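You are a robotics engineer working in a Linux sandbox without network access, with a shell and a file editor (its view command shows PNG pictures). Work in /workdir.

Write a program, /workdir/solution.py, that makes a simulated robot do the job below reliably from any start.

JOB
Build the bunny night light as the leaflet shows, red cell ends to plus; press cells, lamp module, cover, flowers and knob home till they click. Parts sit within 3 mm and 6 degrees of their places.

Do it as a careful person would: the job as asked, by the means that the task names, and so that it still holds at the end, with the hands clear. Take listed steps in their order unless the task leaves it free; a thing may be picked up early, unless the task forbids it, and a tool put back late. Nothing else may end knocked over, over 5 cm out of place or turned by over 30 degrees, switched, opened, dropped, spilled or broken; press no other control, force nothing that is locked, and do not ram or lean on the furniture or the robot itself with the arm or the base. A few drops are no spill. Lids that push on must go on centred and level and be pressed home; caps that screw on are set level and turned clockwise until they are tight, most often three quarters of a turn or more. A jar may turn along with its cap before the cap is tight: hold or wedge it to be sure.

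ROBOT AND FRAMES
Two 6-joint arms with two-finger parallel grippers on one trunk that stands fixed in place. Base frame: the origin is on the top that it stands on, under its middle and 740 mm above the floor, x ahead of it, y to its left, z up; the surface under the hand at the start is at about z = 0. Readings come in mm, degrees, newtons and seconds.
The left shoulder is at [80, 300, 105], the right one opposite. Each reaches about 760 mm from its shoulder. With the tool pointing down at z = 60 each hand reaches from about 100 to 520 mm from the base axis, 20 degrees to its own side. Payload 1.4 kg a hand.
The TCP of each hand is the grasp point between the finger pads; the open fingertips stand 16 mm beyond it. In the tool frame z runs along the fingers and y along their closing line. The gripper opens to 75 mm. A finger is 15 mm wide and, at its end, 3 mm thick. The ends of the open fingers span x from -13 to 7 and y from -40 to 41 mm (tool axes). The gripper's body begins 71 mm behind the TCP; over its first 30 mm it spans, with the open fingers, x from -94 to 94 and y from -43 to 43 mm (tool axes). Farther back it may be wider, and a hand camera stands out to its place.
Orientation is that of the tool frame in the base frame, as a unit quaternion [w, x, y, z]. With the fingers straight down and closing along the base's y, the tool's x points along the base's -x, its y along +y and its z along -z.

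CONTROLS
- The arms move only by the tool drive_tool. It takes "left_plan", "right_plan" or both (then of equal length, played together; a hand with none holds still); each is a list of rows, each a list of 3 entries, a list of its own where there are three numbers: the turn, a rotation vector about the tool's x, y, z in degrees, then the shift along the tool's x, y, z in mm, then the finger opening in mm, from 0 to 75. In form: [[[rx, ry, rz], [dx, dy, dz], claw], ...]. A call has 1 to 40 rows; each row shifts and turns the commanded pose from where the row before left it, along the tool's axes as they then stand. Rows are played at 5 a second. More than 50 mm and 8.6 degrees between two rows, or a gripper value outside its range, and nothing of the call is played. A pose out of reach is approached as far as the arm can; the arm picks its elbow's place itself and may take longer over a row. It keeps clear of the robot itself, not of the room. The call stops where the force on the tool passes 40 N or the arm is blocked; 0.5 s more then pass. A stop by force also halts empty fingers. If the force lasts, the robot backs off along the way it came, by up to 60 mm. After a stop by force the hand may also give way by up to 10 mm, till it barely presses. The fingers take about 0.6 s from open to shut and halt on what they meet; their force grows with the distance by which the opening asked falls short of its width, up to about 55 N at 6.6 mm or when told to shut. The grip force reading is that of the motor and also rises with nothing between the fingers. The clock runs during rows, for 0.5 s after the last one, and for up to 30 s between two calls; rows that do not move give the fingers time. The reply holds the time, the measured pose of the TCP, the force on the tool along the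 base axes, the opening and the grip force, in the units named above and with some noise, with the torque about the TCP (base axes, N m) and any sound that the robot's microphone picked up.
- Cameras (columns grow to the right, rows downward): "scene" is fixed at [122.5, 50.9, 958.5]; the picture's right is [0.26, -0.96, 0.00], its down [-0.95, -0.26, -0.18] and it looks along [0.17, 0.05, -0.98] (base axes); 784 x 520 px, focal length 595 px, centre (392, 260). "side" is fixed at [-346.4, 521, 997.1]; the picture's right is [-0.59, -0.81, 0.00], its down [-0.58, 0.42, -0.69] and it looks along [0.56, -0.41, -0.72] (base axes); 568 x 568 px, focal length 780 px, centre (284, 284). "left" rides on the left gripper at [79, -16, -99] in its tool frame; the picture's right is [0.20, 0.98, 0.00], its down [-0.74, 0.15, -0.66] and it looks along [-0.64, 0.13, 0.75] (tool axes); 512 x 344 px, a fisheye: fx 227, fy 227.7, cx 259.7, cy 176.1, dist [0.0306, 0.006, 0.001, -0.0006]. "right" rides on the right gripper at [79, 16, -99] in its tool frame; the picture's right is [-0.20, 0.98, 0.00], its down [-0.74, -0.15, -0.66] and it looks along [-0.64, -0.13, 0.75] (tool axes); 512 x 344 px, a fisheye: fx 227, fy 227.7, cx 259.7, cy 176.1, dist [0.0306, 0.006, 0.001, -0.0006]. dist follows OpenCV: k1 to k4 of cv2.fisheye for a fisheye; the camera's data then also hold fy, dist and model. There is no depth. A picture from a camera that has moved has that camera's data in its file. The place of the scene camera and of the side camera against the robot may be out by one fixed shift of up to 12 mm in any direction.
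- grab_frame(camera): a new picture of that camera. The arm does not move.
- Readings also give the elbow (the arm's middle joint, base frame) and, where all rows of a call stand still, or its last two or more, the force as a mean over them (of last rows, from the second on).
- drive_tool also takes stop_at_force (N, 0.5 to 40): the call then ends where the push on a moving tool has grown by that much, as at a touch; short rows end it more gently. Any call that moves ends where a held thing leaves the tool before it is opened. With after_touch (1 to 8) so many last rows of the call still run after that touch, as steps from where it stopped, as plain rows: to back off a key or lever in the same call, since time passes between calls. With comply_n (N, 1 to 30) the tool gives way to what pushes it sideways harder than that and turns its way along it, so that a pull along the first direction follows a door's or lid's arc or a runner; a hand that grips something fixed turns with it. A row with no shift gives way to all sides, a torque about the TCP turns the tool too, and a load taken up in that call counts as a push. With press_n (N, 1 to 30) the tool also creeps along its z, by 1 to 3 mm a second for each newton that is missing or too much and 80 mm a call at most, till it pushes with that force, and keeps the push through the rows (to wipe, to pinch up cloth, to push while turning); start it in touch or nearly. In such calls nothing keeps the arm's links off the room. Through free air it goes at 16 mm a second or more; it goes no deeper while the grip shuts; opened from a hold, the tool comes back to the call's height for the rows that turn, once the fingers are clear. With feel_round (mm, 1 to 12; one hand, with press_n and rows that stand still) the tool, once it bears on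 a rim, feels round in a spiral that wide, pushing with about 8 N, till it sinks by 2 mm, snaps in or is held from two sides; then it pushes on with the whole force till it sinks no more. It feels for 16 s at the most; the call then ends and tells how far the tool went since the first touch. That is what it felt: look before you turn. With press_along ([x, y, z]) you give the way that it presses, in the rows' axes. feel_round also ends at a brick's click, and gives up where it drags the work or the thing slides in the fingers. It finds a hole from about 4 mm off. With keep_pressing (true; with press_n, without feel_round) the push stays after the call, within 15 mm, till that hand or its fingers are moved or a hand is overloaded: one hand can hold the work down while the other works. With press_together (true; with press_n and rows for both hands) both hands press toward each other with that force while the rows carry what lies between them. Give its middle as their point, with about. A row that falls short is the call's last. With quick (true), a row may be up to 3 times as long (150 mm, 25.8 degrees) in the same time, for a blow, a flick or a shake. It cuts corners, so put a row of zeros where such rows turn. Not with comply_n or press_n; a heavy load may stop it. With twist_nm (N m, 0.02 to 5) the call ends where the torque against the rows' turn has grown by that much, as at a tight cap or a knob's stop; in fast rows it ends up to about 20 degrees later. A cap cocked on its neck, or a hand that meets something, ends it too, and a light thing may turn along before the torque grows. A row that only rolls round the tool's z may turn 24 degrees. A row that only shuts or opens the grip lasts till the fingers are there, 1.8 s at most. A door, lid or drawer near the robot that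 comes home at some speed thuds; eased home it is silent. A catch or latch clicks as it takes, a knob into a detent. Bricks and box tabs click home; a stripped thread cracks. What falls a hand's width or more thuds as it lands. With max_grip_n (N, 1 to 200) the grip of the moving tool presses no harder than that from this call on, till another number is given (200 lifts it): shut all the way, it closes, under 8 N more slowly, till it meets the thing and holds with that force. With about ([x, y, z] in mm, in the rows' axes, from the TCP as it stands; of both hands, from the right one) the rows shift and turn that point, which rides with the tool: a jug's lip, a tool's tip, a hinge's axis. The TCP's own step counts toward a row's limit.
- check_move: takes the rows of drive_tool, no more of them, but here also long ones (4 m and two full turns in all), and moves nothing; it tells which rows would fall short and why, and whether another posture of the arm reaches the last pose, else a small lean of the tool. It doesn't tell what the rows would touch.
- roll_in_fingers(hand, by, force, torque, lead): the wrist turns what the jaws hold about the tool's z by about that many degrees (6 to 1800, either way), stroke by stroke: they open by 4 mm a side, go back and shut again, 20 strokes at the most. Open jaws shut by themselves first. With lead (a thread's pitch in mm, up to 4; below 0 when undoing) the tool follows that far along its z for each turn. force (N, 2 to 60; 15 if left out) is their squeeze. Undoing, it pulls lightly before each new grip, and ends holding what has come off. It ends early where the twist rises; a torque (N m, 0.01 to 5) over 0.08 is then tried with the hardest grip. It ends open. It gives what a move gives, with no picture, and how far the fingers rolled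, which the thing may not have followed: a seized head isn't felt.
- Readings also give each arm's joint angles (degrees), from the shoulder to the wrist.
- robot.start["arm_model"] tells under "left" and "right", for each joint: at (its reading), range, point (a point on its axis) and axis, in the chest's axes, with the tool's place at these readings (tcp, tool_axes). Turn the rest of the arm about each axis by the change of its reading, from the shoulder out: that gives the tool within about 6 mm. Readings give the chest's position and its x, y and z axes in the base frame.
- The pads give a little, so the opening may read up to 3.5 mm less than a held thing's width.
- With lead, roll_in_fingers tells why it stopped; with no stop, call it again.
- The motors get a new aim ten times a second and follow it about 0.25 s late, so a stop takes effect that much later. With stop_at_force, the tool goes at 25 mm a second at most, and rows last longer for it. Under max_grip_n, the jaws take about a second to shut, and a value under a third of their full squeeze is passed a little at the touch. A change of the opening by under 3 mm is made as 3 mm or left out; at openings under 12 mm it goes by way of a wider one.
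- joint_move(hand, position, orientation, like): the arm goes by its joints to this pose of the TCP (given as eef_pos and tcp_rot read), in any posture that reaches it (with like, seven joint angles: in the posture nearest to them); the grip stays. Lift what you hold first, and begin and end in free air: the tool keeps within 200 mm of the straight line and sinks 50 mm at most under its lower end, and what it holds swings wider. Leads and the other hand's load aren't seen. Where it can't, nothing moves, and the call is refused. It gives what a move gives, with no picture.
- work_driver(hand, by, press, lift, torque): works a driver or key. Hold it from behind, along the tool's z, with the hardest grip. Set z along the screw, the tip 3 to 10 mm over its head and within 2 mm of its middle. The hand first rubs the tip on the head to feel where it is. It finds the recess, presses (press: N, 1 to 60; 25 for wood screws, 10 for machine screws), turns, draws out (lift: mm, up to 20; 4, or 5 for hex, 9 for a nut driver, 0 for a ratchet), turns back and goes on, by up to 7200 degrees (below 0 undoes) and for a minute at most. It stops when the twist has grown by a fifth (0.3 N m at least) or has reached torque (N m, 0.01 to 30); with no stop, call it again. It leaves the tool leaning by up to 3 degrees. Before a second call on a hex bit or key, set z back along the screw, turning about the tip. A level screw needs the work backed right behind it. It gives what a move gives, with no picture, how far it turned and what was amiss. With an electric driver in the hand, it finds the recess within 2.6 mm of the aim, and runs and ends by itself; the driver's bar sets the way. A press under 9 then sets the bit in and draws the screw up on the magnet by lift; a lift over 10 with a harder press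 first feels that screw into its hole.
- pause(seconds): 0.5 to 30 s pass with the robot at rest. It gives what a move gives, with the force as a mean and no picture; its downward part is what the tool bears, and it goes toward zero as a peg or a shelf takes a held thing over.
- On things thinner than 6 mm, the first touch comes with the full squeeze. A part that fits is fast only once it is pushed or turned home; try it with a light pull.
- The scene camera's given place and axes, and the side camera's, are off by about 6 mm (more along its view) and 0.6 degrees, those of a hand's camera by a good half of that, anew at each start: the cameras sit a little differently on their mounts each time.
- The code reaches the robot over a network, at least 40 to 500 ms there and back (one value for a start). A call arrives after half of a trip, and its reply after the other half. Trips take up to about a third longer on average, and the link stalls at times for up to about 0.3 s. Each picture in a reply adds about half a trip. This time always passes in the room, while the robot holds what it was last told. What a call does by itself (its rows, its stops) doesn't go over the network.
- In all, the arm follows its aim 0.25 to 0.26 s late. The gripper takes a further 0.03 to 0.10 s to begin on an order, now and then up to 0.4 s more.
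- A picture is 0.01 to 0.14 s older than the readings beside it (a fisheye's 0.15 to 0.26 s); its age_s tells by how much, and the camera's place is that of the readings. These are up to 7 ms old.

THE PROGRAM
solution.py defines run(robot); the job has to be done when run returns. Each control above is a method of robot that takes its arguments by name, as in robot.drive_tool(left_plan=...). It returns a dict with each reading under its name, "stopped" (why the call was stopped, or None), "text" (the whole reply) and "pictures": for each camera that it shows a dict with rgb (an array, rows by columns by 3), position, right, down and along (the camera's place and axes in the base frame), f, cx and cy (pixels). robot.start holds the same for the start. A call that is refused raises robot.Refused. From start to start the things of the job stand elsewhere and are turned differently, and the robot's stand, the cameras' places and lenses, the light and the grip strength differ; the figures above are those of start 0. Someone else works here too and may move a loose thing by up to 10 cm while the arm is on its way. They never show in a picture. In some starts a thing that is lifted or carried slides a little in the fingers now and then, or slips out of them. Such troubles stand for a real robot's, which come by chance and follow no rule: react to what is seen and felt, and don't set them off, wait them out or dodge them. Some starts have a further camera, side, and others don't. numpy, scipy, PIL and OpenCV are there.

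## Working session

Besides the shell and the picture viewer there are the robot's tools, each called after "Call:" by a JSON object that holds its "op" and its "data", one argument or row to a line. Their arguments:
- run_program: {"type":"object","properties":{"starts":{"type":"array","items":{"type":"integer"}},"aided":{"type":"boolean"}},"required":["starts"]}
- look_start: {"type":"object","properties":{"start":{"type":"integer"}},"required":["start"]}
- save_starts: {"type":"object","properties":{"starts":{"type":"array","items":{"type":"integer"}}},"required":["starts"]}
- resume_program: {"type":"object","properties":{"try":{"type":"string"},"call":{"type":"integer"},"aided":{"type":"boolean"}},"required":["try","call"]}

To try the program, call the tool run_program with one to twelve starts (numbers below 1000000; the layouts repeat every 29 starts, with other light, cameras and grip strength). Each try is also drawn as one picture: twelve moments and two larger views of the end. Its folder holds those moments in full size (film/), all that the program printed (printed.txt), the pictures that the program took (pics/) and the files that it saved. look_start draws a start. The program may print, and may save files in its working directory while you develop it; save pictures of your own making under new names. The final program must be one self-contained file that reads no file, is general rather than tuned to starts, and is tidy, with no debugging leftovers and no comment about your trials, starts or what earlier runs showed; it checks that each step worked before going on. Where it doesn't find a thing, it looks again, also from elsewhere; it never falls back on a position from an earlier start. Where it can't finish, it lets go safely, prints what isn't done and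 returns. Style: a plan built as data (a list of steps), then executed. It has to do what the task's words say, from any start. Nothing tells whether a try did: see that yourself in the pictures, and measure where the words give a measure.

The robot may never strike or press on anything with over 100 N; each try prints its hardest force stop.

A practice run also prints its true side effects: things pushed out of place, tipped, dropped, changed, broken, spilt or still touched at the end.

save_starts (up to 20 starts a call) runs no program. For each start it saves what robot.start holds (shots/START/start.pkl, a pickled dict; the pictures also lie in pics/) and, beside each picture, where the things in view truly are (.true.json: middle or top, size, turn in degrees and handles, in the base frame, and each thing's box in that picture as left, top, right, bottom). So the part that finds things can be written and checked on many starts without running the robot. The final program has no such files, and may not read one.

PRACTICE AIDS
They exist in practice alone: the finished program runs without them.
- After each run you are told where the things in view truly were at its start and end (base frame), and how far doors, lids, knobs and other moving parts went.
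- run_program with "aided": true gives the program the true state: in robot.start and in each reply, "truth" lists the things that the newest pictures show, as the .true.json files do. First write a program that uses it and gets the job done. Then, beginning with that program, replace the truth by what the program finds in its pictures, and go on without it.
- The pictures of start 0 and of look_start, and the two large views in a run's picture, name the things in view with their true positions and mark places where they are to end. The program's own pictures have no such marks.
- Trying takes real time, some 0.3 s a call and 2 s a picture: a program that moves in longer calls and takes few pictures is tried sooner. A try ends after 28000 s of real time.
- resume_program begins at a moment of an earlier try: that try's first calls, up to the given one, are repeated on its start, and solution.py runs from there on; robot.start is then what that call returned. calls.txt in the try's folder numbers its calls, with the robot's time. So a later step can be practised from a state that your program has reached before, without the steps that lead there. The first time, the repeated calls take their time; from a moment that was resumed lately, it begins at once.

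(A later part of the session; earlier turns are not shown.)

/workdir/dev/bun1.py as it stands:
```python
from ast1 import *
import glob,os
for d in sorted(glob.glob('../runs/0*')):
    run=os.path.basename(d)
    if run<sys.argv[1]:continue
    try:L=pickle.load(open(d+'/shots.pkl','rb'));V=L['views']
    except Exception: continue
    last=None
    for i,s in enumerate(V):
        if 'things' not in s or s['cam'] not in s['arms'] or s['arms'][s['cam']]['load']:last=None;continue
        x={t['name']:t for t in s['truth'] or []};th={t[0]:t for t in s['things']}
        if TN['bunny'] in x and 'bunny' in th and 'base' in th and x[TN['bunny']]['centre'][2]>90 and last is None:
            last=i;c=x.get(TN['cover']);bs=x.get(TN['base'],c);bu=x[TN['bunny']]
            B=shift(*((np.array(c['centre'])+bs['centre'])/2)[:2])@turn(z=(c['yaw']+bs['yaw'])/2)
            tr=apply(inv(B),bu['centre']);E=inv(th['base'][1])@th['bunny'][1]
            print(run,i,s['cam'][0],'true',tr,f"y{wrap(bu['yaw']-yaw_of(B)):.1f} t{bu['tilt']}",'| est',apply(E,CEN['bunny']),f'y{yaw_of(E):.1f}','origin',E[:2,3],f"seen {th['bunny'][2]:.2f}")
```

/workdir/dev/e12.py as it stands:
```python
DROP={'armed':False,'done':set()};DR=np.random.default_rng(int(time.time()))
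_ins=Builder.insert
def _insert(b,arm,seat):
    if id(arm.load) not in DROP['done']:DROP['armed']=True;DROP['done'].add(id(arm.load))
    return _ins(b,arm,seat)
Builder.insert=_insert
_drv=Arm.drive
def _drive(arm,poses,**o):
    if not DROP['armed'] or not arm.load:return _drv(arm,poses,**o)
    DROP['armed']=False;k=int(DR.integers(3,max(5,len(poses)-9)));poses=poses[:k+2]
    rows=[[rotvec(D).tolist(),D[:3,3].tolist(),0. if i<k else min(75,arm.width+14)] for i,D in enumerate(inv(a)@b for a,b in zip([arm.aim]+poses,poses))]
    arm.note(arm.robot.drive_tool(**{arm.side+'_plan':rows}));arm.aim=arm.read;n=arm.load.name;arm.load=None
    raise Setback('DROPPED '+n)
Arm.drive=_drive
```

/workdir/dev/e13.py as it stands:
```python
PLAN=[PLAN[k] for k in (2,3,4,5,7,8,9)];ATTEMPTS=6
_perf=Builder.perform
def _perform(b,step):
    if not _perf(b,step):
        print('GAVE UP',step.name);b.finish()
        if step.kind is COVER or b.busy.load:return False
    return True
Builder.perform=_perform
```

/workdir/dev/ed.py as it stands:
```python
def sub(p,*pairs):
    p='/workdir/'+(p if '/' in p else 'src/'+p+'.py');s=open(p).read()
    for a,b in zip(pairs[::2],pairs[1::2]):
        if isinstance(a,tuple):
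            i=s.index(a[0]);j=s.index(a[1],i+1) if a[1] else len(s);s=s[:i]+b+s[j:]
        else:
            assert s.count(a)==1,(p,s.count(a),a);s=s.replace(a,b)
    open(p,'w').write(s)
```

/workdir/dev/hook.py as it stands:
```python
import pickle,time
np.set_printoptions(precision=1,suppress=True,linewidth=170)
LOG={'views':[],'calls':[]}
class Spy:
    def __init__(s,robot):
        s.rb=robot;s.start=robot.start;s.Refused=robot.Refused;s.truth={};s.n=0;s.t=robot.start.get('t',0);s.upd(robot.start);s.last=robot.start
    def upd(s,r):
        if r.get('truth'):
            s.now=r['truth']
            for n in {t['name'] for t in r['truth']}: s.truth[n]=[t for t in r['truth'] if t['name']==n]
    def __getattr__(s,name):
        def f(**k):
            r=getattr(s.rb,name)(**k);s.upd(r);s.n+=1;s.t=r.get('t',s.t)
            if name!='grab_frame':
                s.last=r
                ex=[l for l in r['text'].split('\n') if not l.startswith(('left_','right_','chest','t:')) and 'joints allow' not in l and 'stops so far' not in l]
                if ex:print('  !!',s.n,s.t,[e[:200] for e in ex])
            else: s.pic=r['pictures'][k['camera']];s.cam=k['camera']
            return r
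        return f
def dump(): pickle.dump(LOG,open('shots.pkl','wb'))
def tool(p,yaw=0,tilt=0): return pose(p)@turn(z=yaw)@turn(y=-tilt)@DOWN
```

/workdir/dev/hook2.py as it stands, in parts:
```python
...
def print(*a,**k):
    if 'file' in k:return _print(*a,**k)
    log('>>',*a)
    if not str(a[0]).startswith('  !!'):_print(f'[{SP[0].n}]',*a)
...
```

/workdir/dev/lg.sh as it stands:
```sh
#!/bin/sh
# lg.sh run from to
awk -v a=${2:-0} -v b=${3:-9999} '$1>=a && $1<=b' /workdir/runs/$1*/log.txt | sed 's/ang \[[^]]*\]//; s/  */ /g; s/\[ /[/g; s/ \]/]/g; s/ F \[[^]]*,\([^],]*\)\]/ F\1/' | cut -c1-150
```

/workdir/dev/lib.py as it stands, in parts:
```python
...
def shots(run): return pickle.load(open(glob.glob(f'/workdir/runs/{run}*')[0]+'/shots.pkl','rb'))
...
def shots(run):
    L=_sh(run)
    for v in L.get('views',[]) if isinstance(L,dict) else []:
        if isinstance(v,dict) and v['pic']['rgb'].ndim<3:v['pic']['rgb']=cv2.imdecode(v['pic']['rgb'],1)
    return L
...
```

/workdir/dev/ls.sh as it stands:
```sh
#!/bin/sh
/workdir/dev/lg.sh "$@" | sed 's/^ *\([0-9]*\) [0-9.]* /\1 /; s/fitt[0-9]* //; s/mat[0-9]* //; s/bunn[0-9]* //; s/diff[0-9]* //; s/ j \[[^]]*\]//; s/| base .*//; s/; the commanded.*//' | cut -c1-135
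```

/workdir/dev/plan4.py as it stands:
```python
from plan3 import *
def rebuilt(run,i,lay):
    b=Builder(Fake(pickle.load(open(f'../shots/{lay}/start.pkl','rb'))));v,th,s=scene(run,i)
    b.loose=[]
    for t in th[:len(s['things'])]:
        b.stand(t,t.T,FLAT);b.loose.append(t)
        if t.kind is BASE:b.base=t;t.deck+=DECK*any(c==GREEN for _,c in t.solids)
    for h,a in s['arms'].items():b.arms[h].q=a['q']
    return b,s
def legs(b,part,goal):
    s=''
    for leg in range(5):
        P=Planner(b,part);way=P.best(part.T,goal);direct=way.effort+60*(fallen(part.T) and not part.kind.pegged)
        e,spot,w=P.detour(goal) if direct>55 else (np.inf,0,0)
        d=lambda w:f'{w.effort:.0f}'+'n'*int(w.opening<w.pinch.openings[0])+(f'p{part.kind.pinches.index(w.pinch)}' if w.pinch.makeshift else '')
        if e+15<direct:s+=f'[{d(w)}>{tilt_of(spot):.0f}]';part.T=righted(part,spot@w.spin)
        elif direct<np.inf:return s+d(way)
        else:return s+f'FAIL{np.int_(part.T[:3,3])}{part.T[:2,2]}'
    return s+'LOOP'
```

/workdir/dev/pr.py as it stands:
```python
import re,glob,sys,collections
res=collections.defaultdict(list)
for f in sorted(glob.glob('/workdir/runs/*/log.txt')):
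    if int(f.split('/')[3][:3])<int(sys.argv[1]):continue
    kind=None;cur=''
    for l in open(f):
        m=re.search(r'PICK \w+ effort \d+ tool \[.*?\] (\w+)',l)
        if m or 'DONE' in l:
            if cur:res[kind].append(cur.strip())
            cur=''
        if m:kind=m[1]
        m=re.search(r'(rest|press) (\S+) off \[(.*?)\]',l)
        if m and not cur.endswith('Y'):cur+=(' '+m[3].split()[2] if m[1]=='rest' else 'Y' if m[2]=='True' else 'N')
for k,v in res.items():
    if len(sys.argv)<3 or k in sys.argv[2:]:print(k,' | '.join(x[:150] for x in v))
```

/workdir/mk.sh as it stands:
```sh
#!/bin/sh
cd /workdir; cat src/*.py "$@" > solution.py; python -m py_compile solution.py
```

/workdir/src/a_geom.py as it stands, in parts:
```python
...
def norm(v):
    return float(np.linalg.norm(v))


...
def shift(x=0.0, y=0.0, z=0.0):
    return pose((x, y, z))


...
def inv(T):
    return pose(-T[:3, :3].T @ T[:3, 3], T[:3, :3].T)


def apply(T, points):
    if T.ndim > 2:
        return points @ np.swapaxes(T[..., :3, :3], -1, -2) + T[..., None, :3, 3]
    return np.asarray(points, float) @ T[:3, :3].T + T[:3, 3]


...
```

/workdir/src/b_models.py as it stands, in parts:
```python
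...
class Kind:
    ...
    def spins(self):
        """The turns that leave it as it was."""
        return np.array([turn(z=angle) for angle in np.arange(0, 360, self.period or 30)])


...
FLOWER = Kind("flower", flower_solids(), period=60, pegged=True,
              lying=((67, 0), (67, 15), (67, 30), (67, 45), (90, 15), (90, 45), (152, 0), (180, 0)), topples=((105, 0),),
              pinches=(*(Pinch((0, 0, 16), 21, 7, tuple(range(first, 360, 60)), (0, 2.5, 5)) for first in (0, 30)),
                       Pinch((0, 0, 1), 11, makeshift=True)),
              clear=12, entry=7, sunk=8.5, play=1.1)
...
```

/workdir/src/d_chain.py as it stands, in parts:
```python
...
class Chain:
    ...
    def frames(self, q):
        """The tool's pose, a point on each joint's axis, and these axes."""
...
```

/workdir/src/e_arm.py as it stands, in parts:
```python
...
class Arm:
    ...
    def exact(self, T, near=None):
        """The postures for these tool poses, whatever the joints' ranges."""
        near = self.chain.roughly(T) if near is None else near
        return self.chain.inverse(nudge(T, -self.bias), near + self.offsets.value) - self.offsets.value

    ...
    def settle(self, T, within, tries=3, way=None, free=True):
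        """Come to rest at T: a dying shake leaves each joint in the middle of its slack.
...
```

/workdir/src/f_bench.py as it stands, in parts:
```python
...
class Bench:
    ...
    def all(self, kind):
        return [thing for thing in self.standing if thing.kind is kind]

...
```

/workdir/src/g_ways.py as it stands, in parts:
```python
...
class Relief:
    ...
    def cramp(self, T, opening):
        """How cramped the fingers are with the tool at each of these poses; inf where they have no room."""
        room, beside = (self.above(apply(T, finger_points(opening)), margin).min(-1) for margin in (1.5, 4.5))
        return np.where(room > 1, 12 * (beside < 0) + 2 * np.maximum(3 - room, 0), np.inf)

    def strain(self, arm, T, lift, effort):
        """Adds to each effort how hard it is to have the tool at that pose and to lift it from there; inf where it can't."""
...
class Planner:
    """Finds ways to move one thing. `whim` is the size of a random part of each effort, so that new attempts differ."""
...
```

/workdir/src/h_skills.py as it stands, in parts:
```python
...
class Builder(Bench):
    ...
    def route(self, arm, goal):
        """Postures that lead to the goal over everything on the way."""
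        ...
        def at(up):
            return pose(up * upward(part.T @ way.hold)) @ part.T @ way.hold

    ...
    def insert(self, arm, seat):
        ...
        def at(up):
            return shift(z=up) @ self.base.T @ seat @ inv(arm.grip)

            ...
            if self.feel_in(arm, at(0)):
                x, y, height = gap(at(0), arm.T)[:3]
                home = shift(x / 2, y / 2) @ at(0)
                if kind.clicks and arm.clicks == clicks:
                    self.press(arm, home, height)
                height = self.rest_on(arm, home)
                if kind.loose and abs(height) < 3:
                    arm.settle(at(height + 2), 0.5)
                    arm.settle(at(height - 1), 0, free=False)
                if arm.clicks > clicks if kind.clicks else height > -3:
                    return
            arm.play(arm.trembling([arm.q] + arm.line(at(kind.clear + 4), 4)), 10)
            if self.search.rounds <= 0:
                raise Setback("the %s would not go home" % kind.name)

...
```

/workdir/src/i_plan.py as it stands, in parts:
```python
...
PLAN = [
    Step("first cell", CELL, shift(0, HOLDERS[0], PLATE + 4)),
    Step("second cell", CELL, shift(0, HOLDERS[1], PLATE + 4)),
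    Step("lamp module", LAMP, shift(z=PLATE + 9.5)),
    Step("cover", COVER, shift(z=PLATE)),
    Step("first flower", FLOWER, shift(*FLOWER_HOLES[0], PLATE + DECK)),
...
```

Call:
{"op": "run_program", "data": {
  "starts": [134,135,136,141,143,144],
  "aided": true
}}

```text
start 134: the program ran to its end; ended at 649 s after 261 calls; force stops 0; side effects: none; picture: runs/030_start134/film.png
truly, at the start (base frame, mm): night light base middle [271.0, 1.0, 29.0], turned 171.0 degrees; yellow diffuser middle [397.0, -247.0, 27.0], turned -79.0 degrees; hollow bunny shade middle [197.0, 175.0, 43.0], turned 68.0 degrees; battery cell middle [302.0, -161.0, 16.0], turned -80.0 degrees; battery cell middle [346.0, -154.0, 16.0], turned -80.0 degrees; lamp module middle [333.0, -252.0, 25.0], turned -80.0 degrees; green lamp cover middle [373.0, 208.0, 32.0], turned -30.0 degrees; wooden dimmer knob middle [403.0, -180.0, 18.0], turned -80.0 degrees; pink flower peg middle [452.0, -131.0, 16.0], turned -80.0 degrees; pink flower peg middle [461.0, -185.0, 16.0], turned -80.0 degrees; pink flower peg middle [470.0, -239.0, 16.0], turned -80.0 degrees; night light fittings board middle [385.0, -203.0, 6.0], turned -80.0 degrees; night light cover board middle [344.0, 208.0, 5.0], turned -86.0 degrees; night light leaflet middle [619.0, 10.0, 133.0], turned -87.0 degrees
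truly, at the end (base frame, mm): night light base middle [272.0, 0.0, 29.0], turned 171.0 degrees; yellow diffuser middle [272.0, 1.0, 64.0], turned -115.0 degrees; hollow bunny shade middle [281.0, 0.0, 98.0], turned 170.0 degrees; battery cell middle [267.0, -30.0, 25.0], turned 171.0 degrees; battery cell middle [276.0, 31.0, 25.0], turned 171.0 degrees; lamp module middle [272.0, 0.0, 39.0], turned 171.0 degrees; green lamp cover middle [272.0, 0.0, 37.0], turned 171.0 degrees; wooden dimmer knob middle [229.0, 41.0, 56.0], turned 96.0 degrees; pink flower peg middle [297.0, 40.0, 53.0], turned 171.0 degrees; pink flower peg middle [264.0, 45.0, 53.0], turned 171.0 degrees; pink flower peg middle [329.0, 28.0, 53.0], turned -70.0 degrees; night light cover board middle [344.0, 208.0, 5.0], turned -86.0 degrees; night light fittings board middle [385.0, -203.0, 6.0], turned -80.0 degrees
[261] The night light is built.

start 135: the program ran to its end; ended at 599 s after 224 calls; force stops 0; side effects: none; picture: runs/030_start135/film.png
truly, at the start (base frame, mm): night light base middle [279.0, 92.0, 29.0], turned -80.0 degrees; yellow diffuser middle [360.0, -148.0, 27.0], turned -82.0 degrees; hollow bunny shade middle [370.0, 266.0, 47.0], turned 105.0 degrees; battery cell middle [269.0, -58.0, 16.0], turned -83.0 degrees; battery cell middle [314.0, -53.0, 16.0], turned -83.0 degrees; lamp module middle [295.0, -150.0, 25.0], turned -83.0 degrees; green lamp cover middle [352.0, 401.0, 32.0], turned -94.0 degrees; wooden dimmer knob middle [369.0, -81.0, 18.0], turned -83.0 degrees; pink flower peg middle [420.0, -35.0, 16.0], turned -83.0 degrees; pink flower peg middle [427.0, -90.0, 16.0], turned -83.0 degrees; pink flower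 peg middle [433.0, -145.0, 16.0], turned -83.0 degrees; night light cover board middle [313.0, 330.0, 5.0], turned -85.0 degrees; night light fittings board middle [350.0, -104.0, 6.0], turned -83.0 degrees; night light leaflet middle [585.0, 141.0, 133.0], turned -91.0 degrees
truly, at the end (base frame, mm): night light base middle [279.0, 92.0, 29.0], turned -80.0 degrees; yellow diffuser middle [279.0, 92.0, 64.0], turned 40.0 degrees; hollow bunny shade middle [278.0, 102.0, 98.0], turned -80.0 degrees; battery cell middle [309.0, 98.0, 25.0], turned -80.0 degrees; battery cell middle [248.0, 87.0, 25.0], turned -80.0 degrees; lamp module middle [279.0, 92.0, 39.0], turned -79.0 degrees; green lamp cover middle [279.0, 92.0, 37.0], turned -80.0 degrees; wooden dimmer knob middle [254.0, 39.0, 56.0], turned -103.0 degrees; pink flower peg middle [239.0, 71.0, 53.0], turned -80.0 degrees; pink flower peg middle [234.0, 104.0, 53.0], turned -140.0 degrees; pink flower peg middle [235.0, 137.0, 53.0], turned -80.0 degrees; night light cover board middle [313.0, 330.0, 5.0], turned -85.0 degrees
[224] The night light is built.

start 136: the program ran to its end; ended at 564 s after 211 calls; force stops 0; side effects: none; picture: runs/030_start136/film.png
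truly, at the start (base frame, mm): night light base middle [265.0, 111.0, 29.0], turned -92.0 degrees; yellow diffuser middle [325.0, -131.0, 27.0], turned -87.0 degrees; hollow bunny shade middle [243.0, 369.0, 47.0], turned 65.0 degrees; battery cell middle [243.0, -33.0, 16.0], turned -89.0 degrees; battery cell middle [288.0, -32.0, 16.0], turned -89.0 degrees; lamp module middle [260.0, -128.0, 25.0], turned -89.0 degrees; green lamp cover middle [375.0, 414.0, 32.0], turned -87.0 degrees; wooden dimmer knob middle [341.0, -66.0, 18.0], turned -89.0 degrees; pink flower peg middle [396.0, -24.0, 16.0], turned -89.0 degrees; pink flower peg middle [397.0, -79.0, 16.0], turned -89.0 degrees; pink flower peg middle [398.0, -134.0, 16.0], turned -89.0 degrees; night light cover board middle [329.0, 344.0, 5.0], turned -85.0 degrees; night light fittings board middle [319.0, -86.0, 6.0], turned -89.0 degrees; night light leaflet middle [595.0, 56.0, 133.0], turned -92.0 degrees
truly, at the end (base frame, mm): night light base middle [265.0, 110.0, 29.0], turned -92.0 degrees; yellow diffuser middle [265.0, 109.0, 64.0], turned -180.0 degrees; hollow bunny shade middle [266.0, 119.0, 98.0], turned -92.0 degrees; battery cell middle [234.0, 111.0, 25.0], turned -91.0 degrees; battery cell middle [296.0, 109.0, 25.0], turned -92.0 degrees; lamp module middle [265.0, 110.0, 39.0], turned 88.0 degrees; green lamp cover middle [265.0, 110.0, 37.0], turned -92.0 degrees; wooden dimmer knob middle [230.0, 63.0, 56.0], turned -121.0 degrees; pink flower peg middle [231.0, 163.0, 53.0], turned -33.0 degrees; pink flower peg middle [222.0, 98.0, 53.0], turned 28.0 degrees; pink flower peg middle [223.0, 131.0, 53.0], turned -152.0 degrees; night light cover board middle [329.0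, 344.0, 5.0], turned -85.0 degrees
[211] The night light is built.

start 141: the program ran to its end; ended at 744 s after 306 calls; force stops 0; side effects: none; picture: runs/030_start141/film.png
truly, at the start (base frame, mm): night light base middle [326.0, 44.0, 29.0], turned -112.0 degrees; yellow diffuser middle [352.0, -215.0, 27.0], turned -94.0 degrees; hollow bunny shade middle [291.0, 203.0, 47.0], turned 136.0 degrees; battery cell middle [283.0, -107.0, 16.0], turned -96.0 degrees; battery cell middle [328.0, -112.0, 16.0], turned -96.0 degrees; lamp module middle [288.0, -203.0, 25.0], turned -96.0 degrees; green lamp cover middle [470.0, 244.0, 32.0], turned -99.0 degrees; wooden dimmer knob middle [376.0, -152.0, 18.0], turned -96.0 degrees; pink flower peg middle [436.0, -119.0, 16.0], turned -96.0 degrees; pink flower peg middle [430.0, -173.0, 16.0], turned -96.0 degrees; pink flower peg middle [424.0, -228.0, 16.0], turned -96.0 degrees; night light cover board middle [421.0, 252.0, 5.0], turned -99.0 degrees; night light fittings board middle [352.0, -170.0, 6.0], turned -96.0 degrees; night light leaflet middle [674.0, 106.0, 133.0], turned -94.0 degrees
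truly, at the end (base frame, mm): night light base middle [326.0, 44.0, 29.0], turned -112.0 degrees; yellow diffuser middle [326.0, 44.0, 64.0], turned 9.0 degrees; hollow bunny shade middle [330.0, 52.0, 98.0], turned -111.0 degrees; battery cell middle [354.0, 32.0, 25.0], turned -112.0 degrees; lamp module middle [326.0, 44.0, 39.0], turned -113.0 degrees; green lamp cover middle [326.0, 44.0, 37.0], turned -112.0 degrees; wooden dimmer knob middle [276.0, 12.0, 56.0], turned -158.0 degrees; pink flower peg middle [281.0, 47.0, 53.0], turned -53.0 degrees; pink flower peg middle [312.0, 106.0, 53.0], turned -52.0 degrees; pink flower peg middle [293.0, 78.0, 53.0], turned -173.0 degrees; night light cover board middle [421.0, 252.0, 5.0], turned -99.0 degrees; night light fittings board middle [351.0, -170.0, 6.0], turned -96.0 degrees
[271] bunny: the bunny does not sit in its place
[306] The night light is built.

start 143: the program ran to its end; ended at 586 s after 223 calls; force stops 0; side effects: none; picture: runs/030_start143/film.png
truly, at the start (base frame, mm): night light base middle [324.0, -67.0, 29.0], turned -95.0 degrees; yellow diffuser middle [346.0, -335.0, 27.0], turned -93.0 degrees; hollow bunny shade middle [307.0, 65.0, 47.0], turned 142.0 degrees; battery cell middle [275.0, -228.0, 16.0], turned -95.0 degrees; battery cell middle [320.0, -232.0, 16.0], turned -95.0 degrees; lamp module middle [282.0, -324.0, 25.0], turned -95.0 degrees; green lamp cover middle [454.0, 128.0, 32.0], turned -94.0 degrees; wooden dimmer knob middle [368.0, -271.0, 18.0], turned -95.0 degrees; pink flower peg middle [428.0, -236.0, 16.0], turned -95.0 degrees; pink flower peg middle [423.0, -291.0, 16.0], turned -95.0 degrees; pink flower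 peg middle [418.0, -346.0, 16.0], turned -95.0 degrees; night light fittings board middle [345.0, -289.0, 6.0], turned -95.0 degrees; night light cover board middle [404.0, 131.0, 5.0], turned -94.0 degrees; night light leaflet middle [652.0, -156.0, 133.0], turned -93.0 degrees
truly, at the end (base frame, mm): night light base middle [324.0, -66.0, 29.0], turned -95.0 degrees; yellow diffuser middle [325.0, -67.0, 64.0], turned -155.0 degrees; hollow bunny shade middle [325.0, -56.0, 98.0], turned -95.0 degrees; battery cell middle [293.0, -64.0, 25.0], turned -95.0 degrees; battery cell middle [355.0, -69.0, 25.0], turned -95.0 degrees; lamp module middle [324.0, -66.0, 39.0], turned -94.0 degrees; green lamp cover middle [324.0, -66.0, 37.0], turned -95.0 degrees; wooden dimmer knob middle [286.0, -111.0, 56.0], turned -164.0 degrees; pink flower peg middle [283.0, -44.0, 53.0], turned -36.0 degrees; pink flower peg middle [280.0, -77.0, 53.0], turned -35.0 degrees; pink flower peg middle [293.0, -12.0, 53.0], turned -156.0 degrees; night light fittings board middle [345.0, -289.0, 6.0], turned -95.0 degrees
[223] The night light is built.

start 144: the program ran to its end; ended at 643 s after 229 calls; force stops 0; side effects: none; picture: runs/030_start144/film.png
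truly, at the start (base frame, mm): night light base middle [281.0, 95.0, 29.0], turned -84.0 degrees; yellow diffuser middle [352.0, -152.0, 27.0], turned -84.0 degrees; hollow bunny shade middle [184.0, 237.0, 45.0], turned 77.0 degrees; battery cell middle [265.0, -58.0, 16.0], turned -86.0 degrees; battery cell middle [310.0, -55.0, 16.0], turned -86.0 degrees; lamp module middle [287.0, -151.0, 25.0], turned -86.0 degrees; green lamp cover middle [331.0, 338.0, 32.0], turned 60.0 degrees; wooden dimmer knob middle [365.0, -86.0, 18.0], turned -86.0 degrees; pink flower peg middle [418.0, -43.0, 16.0], turned -86.0 degrees; pink flower peg middle [421.0, -97.0, 16.0], turned -86.0 degrees; pink flower peg middle [425.0, -152.0, 16.0], turned -86.0 degrees; night light cover board middle [300.0, 308.0, 5.0], turned -72.0 degrees; night light fittings board middle [344.0, -108.0, 6.0], turned -86.0 degrees; night light leaflet middle [599.0, 49.0, 133.0], turned -78.0 degrees
truly, at the end (base frame, mm): night light base middle [281.0, 94.0, 29.0], turned -84.0 degrees; yellow diffuser middle [281.0, 94.0, 64.0], turned 164.0 degrees; hollow bunny shade middle [280.0, 104.0, 98.0], turned -85.0 degrees; battery cell middle [312.0, 97.0, 25.0], turned -84.0 degrees; battery cell middle [250.0, 90.0, 25.0], turned -84.0 degrees; lamp module middle [281.0, 94.0, 39.0], turned 96.0 degrees; green lamp cover middle [281.0, 94.0, 37.0], turned -84.0 degrees; wooden dimmer knob middle [252.0, 42.0, 56.0], turned -109.0 degrees; pink flower peg middle [239.0, 142.0, 53.0], turned -86.0 degrees; pink flower peg middle [240.0, 75.0, 53.0], turned 156.0 degrees; pink flower peg middle [236.0, 108.0, 53.0], turned -24.0 degrees; night light cover board middle [300.0, 308.0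, 5.0], turned -72.0 degrees
[229] The night light is built.
```

```bash
cd /workdir/dev; python pr.py 030 2>&1 | cut -c1-420; python bun1.py 030; grep -h "let go" ../runs/030*/log.txt | awk 'NR>0' | grep "w 4[2-5]" | sed 's/  */ /g' | cut -c1-80; ./ls.sh 030_start141 | grep "DONE\|>>"; ./ls.sh 030_start141 245 306
```

```text
cell 5.Y | 5.3Y | 4.9Y | 5.3Y | 5.3Y | 5.3Y | 4.7Y | 5.Y | 4.6Y | 5.Y | 5.5Y | 5.8Y
lamp 5.8Y | 5.4Y | 4.8Y | 6.6N 4.6 5.1Y | 5.8Y | 5.7Y
cover 4.Y | 2.3Y | 3.1Y | 2.3Y | 1.6Y | 4.3Y
flower 6.1Y | 5.Y | 6.8N 6.2 6.5N 5.9 5.1Y | 6.5Y | 6.1Y | 5.8Y | 5.9Y | 5.4Y | 5.1Y | 5.9Y | 5.7Y | 5.7Y | 6.Y | 5.9Y | 6.8Y | 6.3Y | 6.2Y | 6.Y
knob 5.9Y | 6.9Y | 5.9Y | 11.6 11.3 6.6Y | 6.4Y | 6.1Y
diffuser 0.2 -0. | 0.9 0.6 | 2.6 0.5 0.4 | 4.1 -0. 0.1 | -0.2 -0.5 | 0.3 0.1
bunny 15.6 8.8 1.6 1.4 | 17.3 10.3 3.4 1.1 1. | 17.3 11.3 5.5 0.5 0.3 | 14.5 6.4 2.7 2.4 2.1 | 17.7 16.9 16.9 12. 5.9 1.5 0.3 | 17. 14.9 14.8 14.7 15.2 15.2 14.7 14.3 13.4 9.6 5.6 0.9 0.4 | -36.5 | 18. 11.9 6. 0.1 -0.2
030_start134 57 l true [-8.89 -1.41 98.  ] y-1.0 t0 | est [-10.29  -0.69  97.96] y-0.3 origin [-0.53 -0.41] seen 0.90
030_start135 49 l true [-10.02   0.75  98.  ] y0.0 t0 | est [-9.79  0.84 98.  ] y-0.3 origin [0.1  1.18] seen 0.84
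030_start136 46 l true [-9.03  0.69 98.  ] y0.0 t0 | est [-9.24  0.99 97.96] y-0.1 origin [0.66 1.42] seen 0.89
030_start141 60 l true [-11.32  -1.34  98.  ] y-1.0 t0 | est [-11.84  -1.26  97.95] y-0.6 origin [-1.92 -0.94] seen 0.79
030_start141 67 l true [-8.92  0.71 98.  ] y1.0 t0 | est [-9.19  0.65 97.95] y0.7 origin [0.72 1.21] seen 0.84
030_start143 48 r true [-10.05   0.12  98.  ] y0.0 t0 | est [-10.11   0.79  97.98] y0.2 origin [-0.31  1.15] seen 0.87
030_start144 50 l true [-10.05   0.05  98.  ] y-1.0 t0 | est [-10.2    0.41  97.98] y-0.7 origin [-0.31  0.69] seen 0.88
257 638.7 let go off [ 0.2 -0.2 1.7] ang [-0.1 0. -0. ] F [-0.3, -0.4, 0.3] w 42
220 586.6 let go off [ 0.2 -0.2 1. ] ang [ 0.1 -0. -0.1] F [-0.6, 0.3, -0.7] w 4
207 551.9 let go off [ 0.9 -0.5 1. ] ang [ 0. -0.3 -0.1] F [-0.2, -0.7, -0.4] w 
267 653.0 let go off [-0.5 0. 3.1] ang [-0.4 -0.2 -0. ] F [-1.5, 1.0, -0.8] w 42
302 732.3 let go off [ 1. -0.5 0.9] ang [-0.3 -0.2 -0. ] F [0.2, 0.7, -1.5] w 42
219 572.7 let go off [0.4 0. 1. ] ang [ 0.3 -0.2 0.2] F [1.0, -0.2, 0.9] w 42.6
225 630.2 let go off [ 0.5 -0.2 -0.1] ang [-0.2 -0. -0. ] F [-0.5, -0.1, -0.4] w
25 >> !! 25 74.5 ['heard: snap']
28 DONE cell [353.2 31.8 25.] y-112 t0 TRUE [355 32 25] y-112 t0 
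46 >> !! 46 121.0 ['heard: snap']
49 DONE cell [295.7 54.8 24.9] y-112 t0 TRUE [297 55 25] y-112 t1 
86 >> !! 86 213.1 ['heard: snap']
89 DONE lamp module [324.5 42.8 39.4] y68 t0 TRUE [326 43 39] y-113 t2 
113 >> !! 113 282.5 ['heard: snap']
116 DONE cover [325.7 43.6 36.9] y-112 t0 TRUE [326 44 37] y-112 t0 
142 >> !! 142 352.4 ['heard: snap']
145 DONE flower [311.9 105.3 52.9] y68 t0 TRUE [312 105 53] y-52 t1 
160 >> !! 160 396.7 ['heard: snap']
163 DONE flower [292.6 77.3 53.] y-52 t0 TRUE [293 78 53] y-173 t0 
178 >> !! 178 440.9 ['heard: snap']
181 DONE flower [280.4 46.6 53.1] y68 t0 TRUE [281 47 53] y-53 t2 
212 >> !! 212 519.0 ['heard: snap']
215 DONE knob [275.7 12.1 55.5] y-52 t0 TRUE [276 12 56] y-158 t0 
237 DONE diffuser [325.3 43.9 63.6] y98 t0 TRUE [325 43 64] y5 t0 
271 >> bunny: the bunny does not sit in its place
305 DONE bunny [328.7 52.7 98.1] y-112 t0 TRUE [330 52 98] y-111 t0 
306 >> The night light is built.
246 look#56 l base86 
248 picked w 42.8 grip err [1.3 -0. 1.3 0.1 0.2 0.]
248 INSERT base [325.4 43.6 29.2] y-112 t0 TRUE [326 44 29] y-112 t0
250 look#57 l base75 | held 0.84/82 ERR [0.5 -0.1 1.1] y-0 t1/3
253 look#58 l base81 | held 0.74/87 ERR [0.9 0.1 1.8] y-1 t0/2
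257 look#59 l base73 | held 0.81/85 ERR [0.7 0.3 1.1] y-1 t0/2
260 rest -6.5 off [-1. 3.4 14.5] F -0.7 w 42.8
261 rest -6.1 off [0.2 1.4 6.4] F 1.8 w 42.8
262 rest -1.7 off [-0.2 1.2 2.7] F 0.6 w 42.8
263 rest 1.6 off [-0.3 0.8 2.4] F 0.2 w 42.8
264 rest 2.1 off [-0.4 0.2 2.1] F 0.8 w 42.8
267 let go off [-0.5 0. 3.1] F -0.8 w 42.8
270 look#60 l base77 
271 look#61 l base76 
271 >> bunny: the bunny does not sit in its place
273 PICK left effort 6 tool [-0. 0. -1.] bunny [328.8 54.8 98.2] y-113 t0 TRUE [329 55 98] y-113 t0
275 look#62 l base88 
277 look#63 l base90 
279 look#64 l base90 
281 picked w 42.6 grip err [1.5 -0. 1.9 0.1 -0.1 -0.1]
281 INSERT base [325.3 43.5 29.1] y-112 t0 TRUE [326 44 29] y-112 t0
283 look#65 l base78 | held 0.80/107 ERR [-0.2 -1.1 -0.2] y2 t0/0
287 look#66 l base82 | held 0.77/103 ERR [-0.5 -1.3 -0.2] y1 t0/0
290 rest -3.3 off [-0.4 -0.4 17.7] F 0.4 w 42.6
291 rest 1.2 off [-0.7 0.9 16.9] F 1.3 w 42.6
293 rest 0.1 off [-0.6 1.4 16.9] F 0.4 w 42.6
295 rest -4.9 off [-1.5 -1.5 12.] F -0.4 w 42.6
296 rest -4.2 off [-0.8 -1.2 5.9] F -0.3 w 42.6
297 rest -2.4 off [0.2 -1.2 1.5] F 0.2 w 42.6
298 rest 0.3 off [-0.2 -1. 0.3] F 0.7 w 42.6
302 let go off [1. -0.5 0.9] F -1.5 w 42.6
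305 look#67 l base90 
305 DONE bunny [328.7 52.7 98.1] y-112 t0 TRUE [330 52 98] y-111 t0 
306 >> The night light is built.
306 cpu 50.805769531
```

```bash
cd /workdir/dev && ./q <<'E'
from ed import *
sub('h_skills','arm.settle(at(height - 1), 0, free=False)','arm.settle(at(height - 2.5), 0, free=False)')
E
cd ..; ./mk.sh dev/hook.py dev/hook2.py dev/e12.py dev/e13.py
```

```text
(no output)
```

Call:
{"op": "run_program", "data": {
  "starts": [148,153],
  "aided": true
}}

```text
start 148: the program ran to its end; ended at 873 s after 309 calls; force stops 0; side effects: none; picture: runs/031_start148/film.png
truly, at the start (base frame, mm): night light base middle [284.0, -41.0, 29.0], turned -95.0 degrees; yellow diffuser middle [306.0, -297.0, 27.0], turned -96.0 degrees; hollow bunny shade middle [277.0, 241.0, 47.0], turned 63.0 degrees; battery cell middle [241.0, -186.0, 16.0], turned -98.0 degrees; battery cell middle [286.0, -193.0, 16.0], turned -98.0 degrees; lamp module middle [242.0, -282.0, 25.0], turned -98.0 degrees; green lamp cover middle [400.0, 151.0, 32.0], turned -100.0 degrees; wooden dimmer knob middle [332.0, -235.0, 18.0], turned -98.0 degrees; pink flower peg middle [393.0, -203.0, 16.0], turned -98.0 degrees; pink flower peg middle [386.0, -258.0, 16.0], turned -98.0 degrees; pink flower peg middle [378.0, -312.0, 16.0], turned -98.0 degrees; night light fittings board middle [308.0, -251.0, 6.0], turned -98.0 degrees; night light cover board middle [350.0, 160.0, 5.0], turned -100.0 degrees; night light leaflet middle [601.0, -130.0, 133.0], turned -100.0 degrees
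truly, at the end (base frame, mm): night light base middle [283.0, -41.0, 29.0], turned -95.0 degrees; yellow diffuser middle [283.0, -42.0, 64.0], turned 176.0 degrees; hollow bunny shade middle [284.0, -33.0, 98.0], turned -95.0 degrees; battery cell middle [241.0, -186.0, 16.0], turned -98.0 degrees; battery cell middle [286.0, -193.0, 16.0], turned -98.0 degrees; lamp module middle [283.0, -41.0, 39.0], turned 85.0 degrees; green lamp cover middle [283.0, -41.0, 37.0], turned -95.0 degrees; wooden dimmer knob middle [245.0, -86.0, 56.0], turned 0.0 degrees; pink flower peg middle [252.0, 14.0, 53.0], turned 86.0 degrees; pink flower peg middle [242.0, -19.0, 53.0], turned -155.0 degrees; pink flower peg middle [378.0, -312.0, 16.0], turned -98.0 degrees; night light fittings board middle [308.0, -252.0, 6.0], turned -98.0 degrees; night light cover board middle [351.0, 160.0, 5.0], turned -100.0 degrees
[12] lamp module: DROPPED lamp module
[54] cover: DROPPED cover
[91] first flower: DROPPED flower
[144] second flower: DROPPED flower
[189] knob: DROPPED knob
[217] diffuser: DROPPED diffuser
[256] bunny: DROPPED bunny
[309] The night light is built.

start 153: the program ran to its end; ended at 771 s after 252 calls; force stops 0; side effects: none; picture: runs/031_start153/film.png
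truly, at the start (base frame, mm): night light base middle [239.0, 96.0, 29.0], turned -97.0 degrees; yellow diffuser middle [296.0, -161.0, 27.0], turned -85.0 degrees; hollow bunny shade middle [235.0, 368.0, 47.0], turned 91.0 degrees; battery cell middle [210.0, -66.0, 16.0], turned -87.0 degrees; battery cell middle [255.0, -63.0, 16.0], turned -87.0 degrees; lamp module middle [231.0, -160.0, 25.0], turned -87.0 degrees; green lamp cover middle [349.0, 354.0, 32.0], turned -80.0 degrees; wooden dimmer knob middle [309.0, -95.0, 18.0], turned -87.0 degrees; pink flower peg middle [362.0, -52.0, 16.0], turned -87.0 degrees; pink flower peg middle [366.0, -106.0, 16.0], turned -87.0 degrees; pink flower peg middle [369.0, -161.0, 16.0], turned -87.0 degrees; night light cover board middle [290.0, 318.0, 5.0], turned -91.0 degrees; night light leaflet middle [582.0, 166.0, 133.0], turned -92.0 degrees; night light fittings board middle [288.0, -116.0, 6.0], turned -87.0 degrees
truly, at the end (base frame, mm): night light base middle [240.0, 95.0, 29.0], turned -96.0 degrees; yellow diffuser middle [239.0, 95.0, 64.0], turned 70.0 degrees; hollow bunny shade middle [240.0, 105.0, 98.0], turned -97.0 degrees; battery cell middle [210.0, -66.0, 16.0], turned -87.0 degrees; battery cell middle [254.0, -63.0, 16.0], turned -87.0 degrees; lamp module middle [240.0, 96.0, 39.0], turned -94.0 degrees; green lamp cover middle [240.0, 95.0, 37.0], turned -96.0 degrees; wooden dimmer knob middle [201.0, 51.0, 56.0], turned -127.0 degrees; pink flower peg middle [199.0, 119.0, 53.0], turned -36.0 degrees; pink flower peg middle [366.0, -106.0, 16.0], turned -87.0 degrees; pink flower peg middle [369.0, -161.0, 16.0], turned -87.0 degrees; night light cover board middle [290.0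, 318.0, 5.0], turned -91.0 degrees; night light fittings board middle [288.0, -116.0, 6.0], turned -87.0 degrees
[12] lamp module: DROPPED lamp module
[53] cover: DROPPED cover
[84] first flower: DROPPED flower
[90] first flower: neither arm can bring the flower to its place
[113] first flower: the left arm fell short (out of reach)
[115] first flower: the left arm fell short (out of reach)
[117] first flower: the left arm fell short (out of reach)
[119] first flower: the left arm fell short (out of reach)
[119] GAVE UP first flower
[157] knob: DROPPED knob
[188] diffuser: DROPPED diffuser
[222] bunny: DROPPED bunny
[252] The night light is built.
```

```bash
cd /workdir/dev; ./lg.sh 031_start153 84 135 | sed 's/fitt[0-9]* //; s/mat[0-9]* //'; sed -n '110,118p' ../runs/031_start153/calls.txt | cut -c1-200; grep "^11[3-5]" ../runs/031_start153/log.txt | cut -c1-420
```

```text
 84 241.4 >> first flower: DROPPED flower
 88 253.4 scene#22 base95 cell95 cell95 flow98 flow92 diff94 knob80 bunn89
 88 253.4 find flower [262.4 111.8 56.9] y105 t89 TRUE [261 111 61] y94 t113 seen 0.73
 90 277.5 look#23 l j [-0.7 0.6 0.] base89 cell77 cell91 flow80 flow73 diff100 knob88 bunn76 flow33 
 90 277.5 find flower [264.2 110.8 56.5] y109 t94 TRUE [261 111 61] y94 t113 seen 0.53
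 90 277.5 find flower [260. 111. 62.4] y71 t102 TRUE [261 111 61] y94 t113 seen 0.65
 90 277.5 >> first flower: neither arm can bring the flower to its place
 92 284.1 PICK left effort 32 tool [-0.2 -0.3 -0.9] flower [260. 111. 62.4] y71 t102 TRUE [261 111 61] y94 t113
 94 295.0 look#24 l j [-0. 0.5 -0.5] base93 cell98 cell87 flow71 flow78 diff96 knob96 flow67 
 96 303.3 look#25 l j [0.6 0.2 -0.1] base94 cell90 cell95 flow74 flow75 diff100 knob96 flow71 
 98 307.5 picked w 20.7 grip err [0.7 -0.1 0.9 0.7 0.8 -0.4]
 98 307.5 SET DOWN [336.8 31.2 10.7] 90
100 313.7 look#26 l j [-0.1 0. -0.] base63 bunn83 | held 0.67/95 ERR [0.2 0.1 -0.8] y-5 t97/98 GRIP [0.2 -0.9 -1.1 -0.1 6.7 -3.1]
102 320.9 rest -0.6 off [125.2 -119.1 -36.] F 1.0 w 20.7
102 320.9 let go off [125.2 -119.1 -36.] F 1.0 w 20.7
105 325.7 PICK left effort 83 tool [-0.2 -0.5 -0.8] flower [341.7 36.2 10.7] y151 t90 TRUE [338 39 11] y133 t90
108 340.1 look#27 l j [1.2 1.2 -0.5] base74 cell78 cell84 flow65 flow67 diff87 knob100 flow78 
108 340.1 find flower [338.4 38. 10.6] y147 t90 TRUE [338 39 11] y133 t90 seen 0.82
110 347.8 look#28 l j [-0.2 -0. 0.2] base71 cell82 cell76 flow84 flow80 diff67 knob77 flow86 
112 351.8 picked w 20.4 grip err [-0.5 -0.1 0.1 0.2 -0.3 0.4]
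112 351.8 INSERT base [240.4 94.7 29.] y-97 t0 TRUE [240 96 29] y-97 t0
113 359.4 >> !! 113 359.4 ["left hand out of reach, approached as far as the arm can: row 32 (row 32: the arm would meet the robot's body; short by 11
113 359.4 >> first flower: the left arm fell short (out of reach)
114 361.2 INSERT base [240.4 94.7 29.] y-97 t0 TRUE [240 96 29] y-97 t0
115 363.5 >> !! 115 363.5 ["left hand out of reach, approached as far as the arm can: row 4 (row 4: the arm would meet the robot's body; short by 6.0 
115 363.5 >> first flower: the left arm fell short (out of reach)
116 365.3 INSERT base [240.4 94.7 29.] y-97 t0 TRUE [240 96 29] y-97 t0
117 367.6 >> !! 117 367.6 ["left hand out of reach, approached as far as the arm can: row 4 (row 4: the arm would meet the robot's body; short by 6.0 
117 367.6 >> first flower: the left arm fell short (out of reach)
118 369.4 INSERT base [240.4 94.7 29.] y-97 t0 TRUE [240 96 29] y-97 t0
119 371.8 >> !! 119 371.8 ["left hand out of reach, approached as far as the arm can: row 4 (row 4: the arm would meet the robot's body; short by 8.0 
119 371.8 >> first flower: the left arm fell short (out of reach)
119 371.8 >> GAVE UP first flower
120 373.5 SET DOWN [419. 145.4 5.3] 67
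122 383.1 look#29 l j [-1. 0.3 0.6] base86 | held 0.88/60 ERR [0. 0.1 0.] y1 t67/67
124 390.3 rest -0.4 off [207.1 -3.8 -41.3] F 1.7 w 20.4
124 390.3 let go off [207.1 -3.8 -41.3] F 1.7 w 20.4
128 400.8 PICK left effort 42 tool [0.4 0.1 -0.9] flower [412.7 144.4 8.] y-21 t67 TRUE [412 149 8] y-80 t67
130 408.5 look#30 l j [-0.7 -0. 0.2] base97 flow31 
130 408.5 find flower [412.4 150.8 7.6] y-8 t69 TRUE [412 149 8] y-80 t67 seen 0.79
130 408.5 find flower [412.5 149.1 7.7] y-70 t68 TRUE [412 149 8] y-80 t67 seen 0.90
131 412.3 REPLAN
131 412.3 PICK left effort 55 tool [0.4 -0.1 -0.9] flower [412.5 149.1 7.7] y-70 t68 TRUE [412 149 8] y-80 t67
133 416.6 look#31 l j [0.2 0.5 -0.] base100 flow82 
135 422.0 look#32 l j [0.4 0.9 0.5] base100 flow75 
110 348.3 s grab_frame
111 350.4 s drive_tool
112 351.8 s drive_tool
113 359.4 s drive_tool
114 361.2 s drive_tool
115 363.5 s drive_tool
116 365.3 s drive_tool
117 367.6 s drive_tool
118 369.4 s drive_tool
113  359.4 >>   !! 113 359.4 ["left hand out of reach, approached as far as the arm can: row 32 (row 32: the arm would meet the robot's body; short by 11.0 mm and 0.0 degrees)"]
113  359.4 >> first flower: the left arm fell short (out of reach)
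114  361.2 INSERT base [240.4  94.7  29. ] y-97 t0 TRUE [240  96  29] y-97 t0
115  363.5 >>   !! 115 363.5 ["left hand out of reach, approached as far as the arm can: row 4 (row 4: the arm would meet the robot's body; short by 6.0 mm and 0.0 degrees)", 'the left forearm leant on something, up to 4 N']
115  363.5 >> first flower: the left arm fell short (out of reach)
```

```bash
cd /workdir/dev; ls ../runs/031_start153/film; ./q <<'E'
from ast1 import *
b,s=rebuilt('031_start153',28,153%29);b.busy=arm=b.arms['left']
s29=shots('031_start153')['views'][29];arm.grip=s29['arms']['left']['grip'];arm.width=20.4
p=min(b.all(FLOWER),key=lambda t:norm(t.T[:3,3]-(338,38,10)));b.standing.remove(p);arm.load=p
P=Planner(b,p);goal=b.base.T@PLAN[4].seat
for sp in FLOWER.spins:
    T=goal@sp@inv(arm.grip);e=P.after.strain(arm,T[None],12,P.after.cramp(T[None],28))
    q=arm.exact(T);j=arm.chain.frames(np.nan_to_num(q))[1]
    print(e,T[:3,2].round(2),q.round(),j[2:].round().tolist() if e<1e3 else '')
print(arm.chain.points.round().tolist(),arm.chain.range.tolist())
E
```

```text
00_0s.png
01_35s.png
02_82s.png
03_108s.png
04_157s.png
05_193s.png
06_277s.png
07_359s.png
08_497s.png
09_587s.png
10_729s.png
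11_771s.png
[inf] [-0.67  0.51 -0.54] [ 41.  51.  80. 108.  86.   2.] 
[inf] [-0.78 -0.33 -0.54] [ 14.  37. 103.  92.  59.  23.] 
[inf] [-0.1  -0.83 -0.54] [ -8.   1. 148.  54.  36.  64.] 
[inf] [ 0.67 -0.51 -0.54] [  76.  -98.  177.   50.  121. -155.] 
[inf] [ 0.77  0.33 -0.54] [ 93.  13. 135.  65. 139. -49.] 
[inf] [ 0.1   0.84 -0.54] [ 68.  42.  95.  98. 114. -17.] 
[[60.0, 300.0, 64.0], [80.0, 300.0, 105.0], [193.0, 299.0, 344.0], [445.0, 296.0, 352.0], [483.0, 296.0, 277.0], [443.0, 296.0, 242.0]] [[-148.0, 173.0], [-88.0, 118.0], [2.0, 175.0], [-88.0, 88.0], [2.0, 178.0], [-118.0, 118.0]]
```

View /workdir/runs/031_start153/film/07_359s.png

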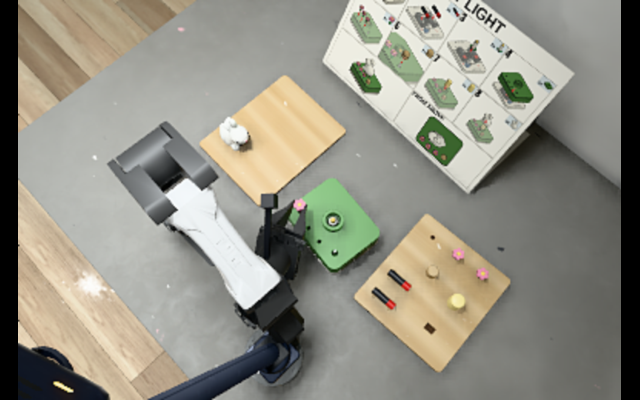

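```bash
cd /workdir/dev; ./q <<'E'
from ast1 import *
b,s=rebuilt('031_start153',28,153%29);b.busy=arm=b.arms['left']
s29=shots('031_start153')['views'][29];arm.grip=s29['arms']['left']['grip'];arm.width=20.4
print(s['arms']['left']['q'],s['arms']['left']['T'][:3,2])
goal=b.base.T@PLAN[4].seat
for k in (2,4):
    T=shift(z=20)@goal@FLOWER.spins[k]@inv(arm.grip);q=arm.exact(T);j=arm.chain.frames(q)[1]
    print(q,j.round().tolist(),np.linalg.norm(apply(T,arm.palm)-np.linspace(j[1:2],j[2:3],10),axis=-1).min(),np.linalg.norm(apply(T,arm.palm)[:,:2]-(62,300),axis=1).min(),why(Planner(b,b.standing[-1]),arm,T,28))
    for qq in b.route(arm,q)[::2]:
        TT,j,_=arm.chain.frames(qq);print('  ',qq.round(),TT[:3,3].round(),round(np.linalg.norm(apply(TT,arm.palm)-np.linspace(j[1:2],j[2:3],10),axis=-1).min()),[round(np.linalg.norm(x-np.linspace(j[1],j[2],10),axis=-1).min()) for x in j[3:]])
E
```

```text
[  30.48   21.18  105.65   50.28   53.66 -108.04] [-0.25 -0.53 -0.81]
[ -8.19  -3.   145.46  60.48  35.85  63.87] [[60.0, 300.0, 64.0], [80.0, 303.0, 105.0], [66.0, 301.0, 369.0], [261.0, 329.0, 211.0], [268.0, 330.0, 127.0], [229.0, 295.0, 124.0]] 85.97340270104162 103.34479169587947 OK
   [  30.   17.   92.   69.   54. -108.] [349.  55. 106.] 219 [252, 309, 282]
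   [ 27.  14.  94.  70.  52. -94.] [334.  82. 106.] 221 [252, 307, 277]
   [ 24.  12.  98.  71.  51. -81.] [317. 106. 106.] 210 [252, 304, 271]
   [ 21.  10. 102.  72.  49. -67.] [298. 125. 106.] 192 [252, 300, 265]
   [ 18.   8. 106.  72.  48. -53.] [278. 139. 106.] 147 [252, 295, 257]
   [ 15.   6. 110.  71.  47. -39.] [259. 149. 106.] 112 [251, 288, 249]
   [ 12.   4. 115.  70.  45. -26.] [242. 155. 106.] 91 [247, 279, 239]
   [  9.   2. 120.  69.  44. -12.] [228. 158. 106.] 83 [242, 269, 228]
   [  6.   1. 125.  68.  42.   2.] [218. 159. 106.] 82 [235, 257, 215]
   [  3.  -1. 129.  67.  41.  16.] [212. 159. 106.] 97 [227, 245, 202]
   [ -0.  -2. 134.  66.  39.  29.] [209. 159. 106.] 106 [218, 230, 188]
   [ -4.  -3. 138.  65.  38.  43.] [209. 159. 106.] 98 [209, 216, 173]
   [ -7.  -5. 142.  65.  37.  57.] [211. 161. 106.] 95 [199, 201, 159]
   [ -8.  -3. 145.  60.  36.  64.] [212. 162.  90.] 86 [189, 192, 150]
[ 92.62   9.43 133.37  70.66 138.72 -48.61] [[60.0, 300.0, 64.0], [59.0, 280.0, 105.0], [57.0, 237.0, 366.0], [48.0, 41.0, 207.0], [49.0, 49.0, 123.0], [77.0, 93.0, 125.0]] 107.98793083218001 133.78916384811848 c
   [  30.   17.   90.   70.   54. -108.] [349.  55. 112.] 217 [252, 307, 281]
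   [ 40.  14.  91.  78.  67. -99.] [297.  68. 112.] 208 [252, 299, 267]
   [ 50.  11.  95.  82.  80. -90.] [257.  90. 112.] 194 [252, 292, 255]
   [ 59.   8. 101.  84.  93. -81.] [230. 116. 112.] 172 [252, 284, 242]
   [ 69.   6. 109.  84. 106. -71.] [216. 137. 112.] 151 [251, 273, 227]
   [ 78.   5. 118.  82. 119. -62.] [209. 149. 112.] 134 [245, 256, 210]
   [ 88.   5. 127.  79. 132. -53.] [204. 150. 112.] 119 [232, 236, 191]
   [ 93.   9. 133.  71. 139. -49.] [200. 146.  90.] 108 [219, 225, 182]
```

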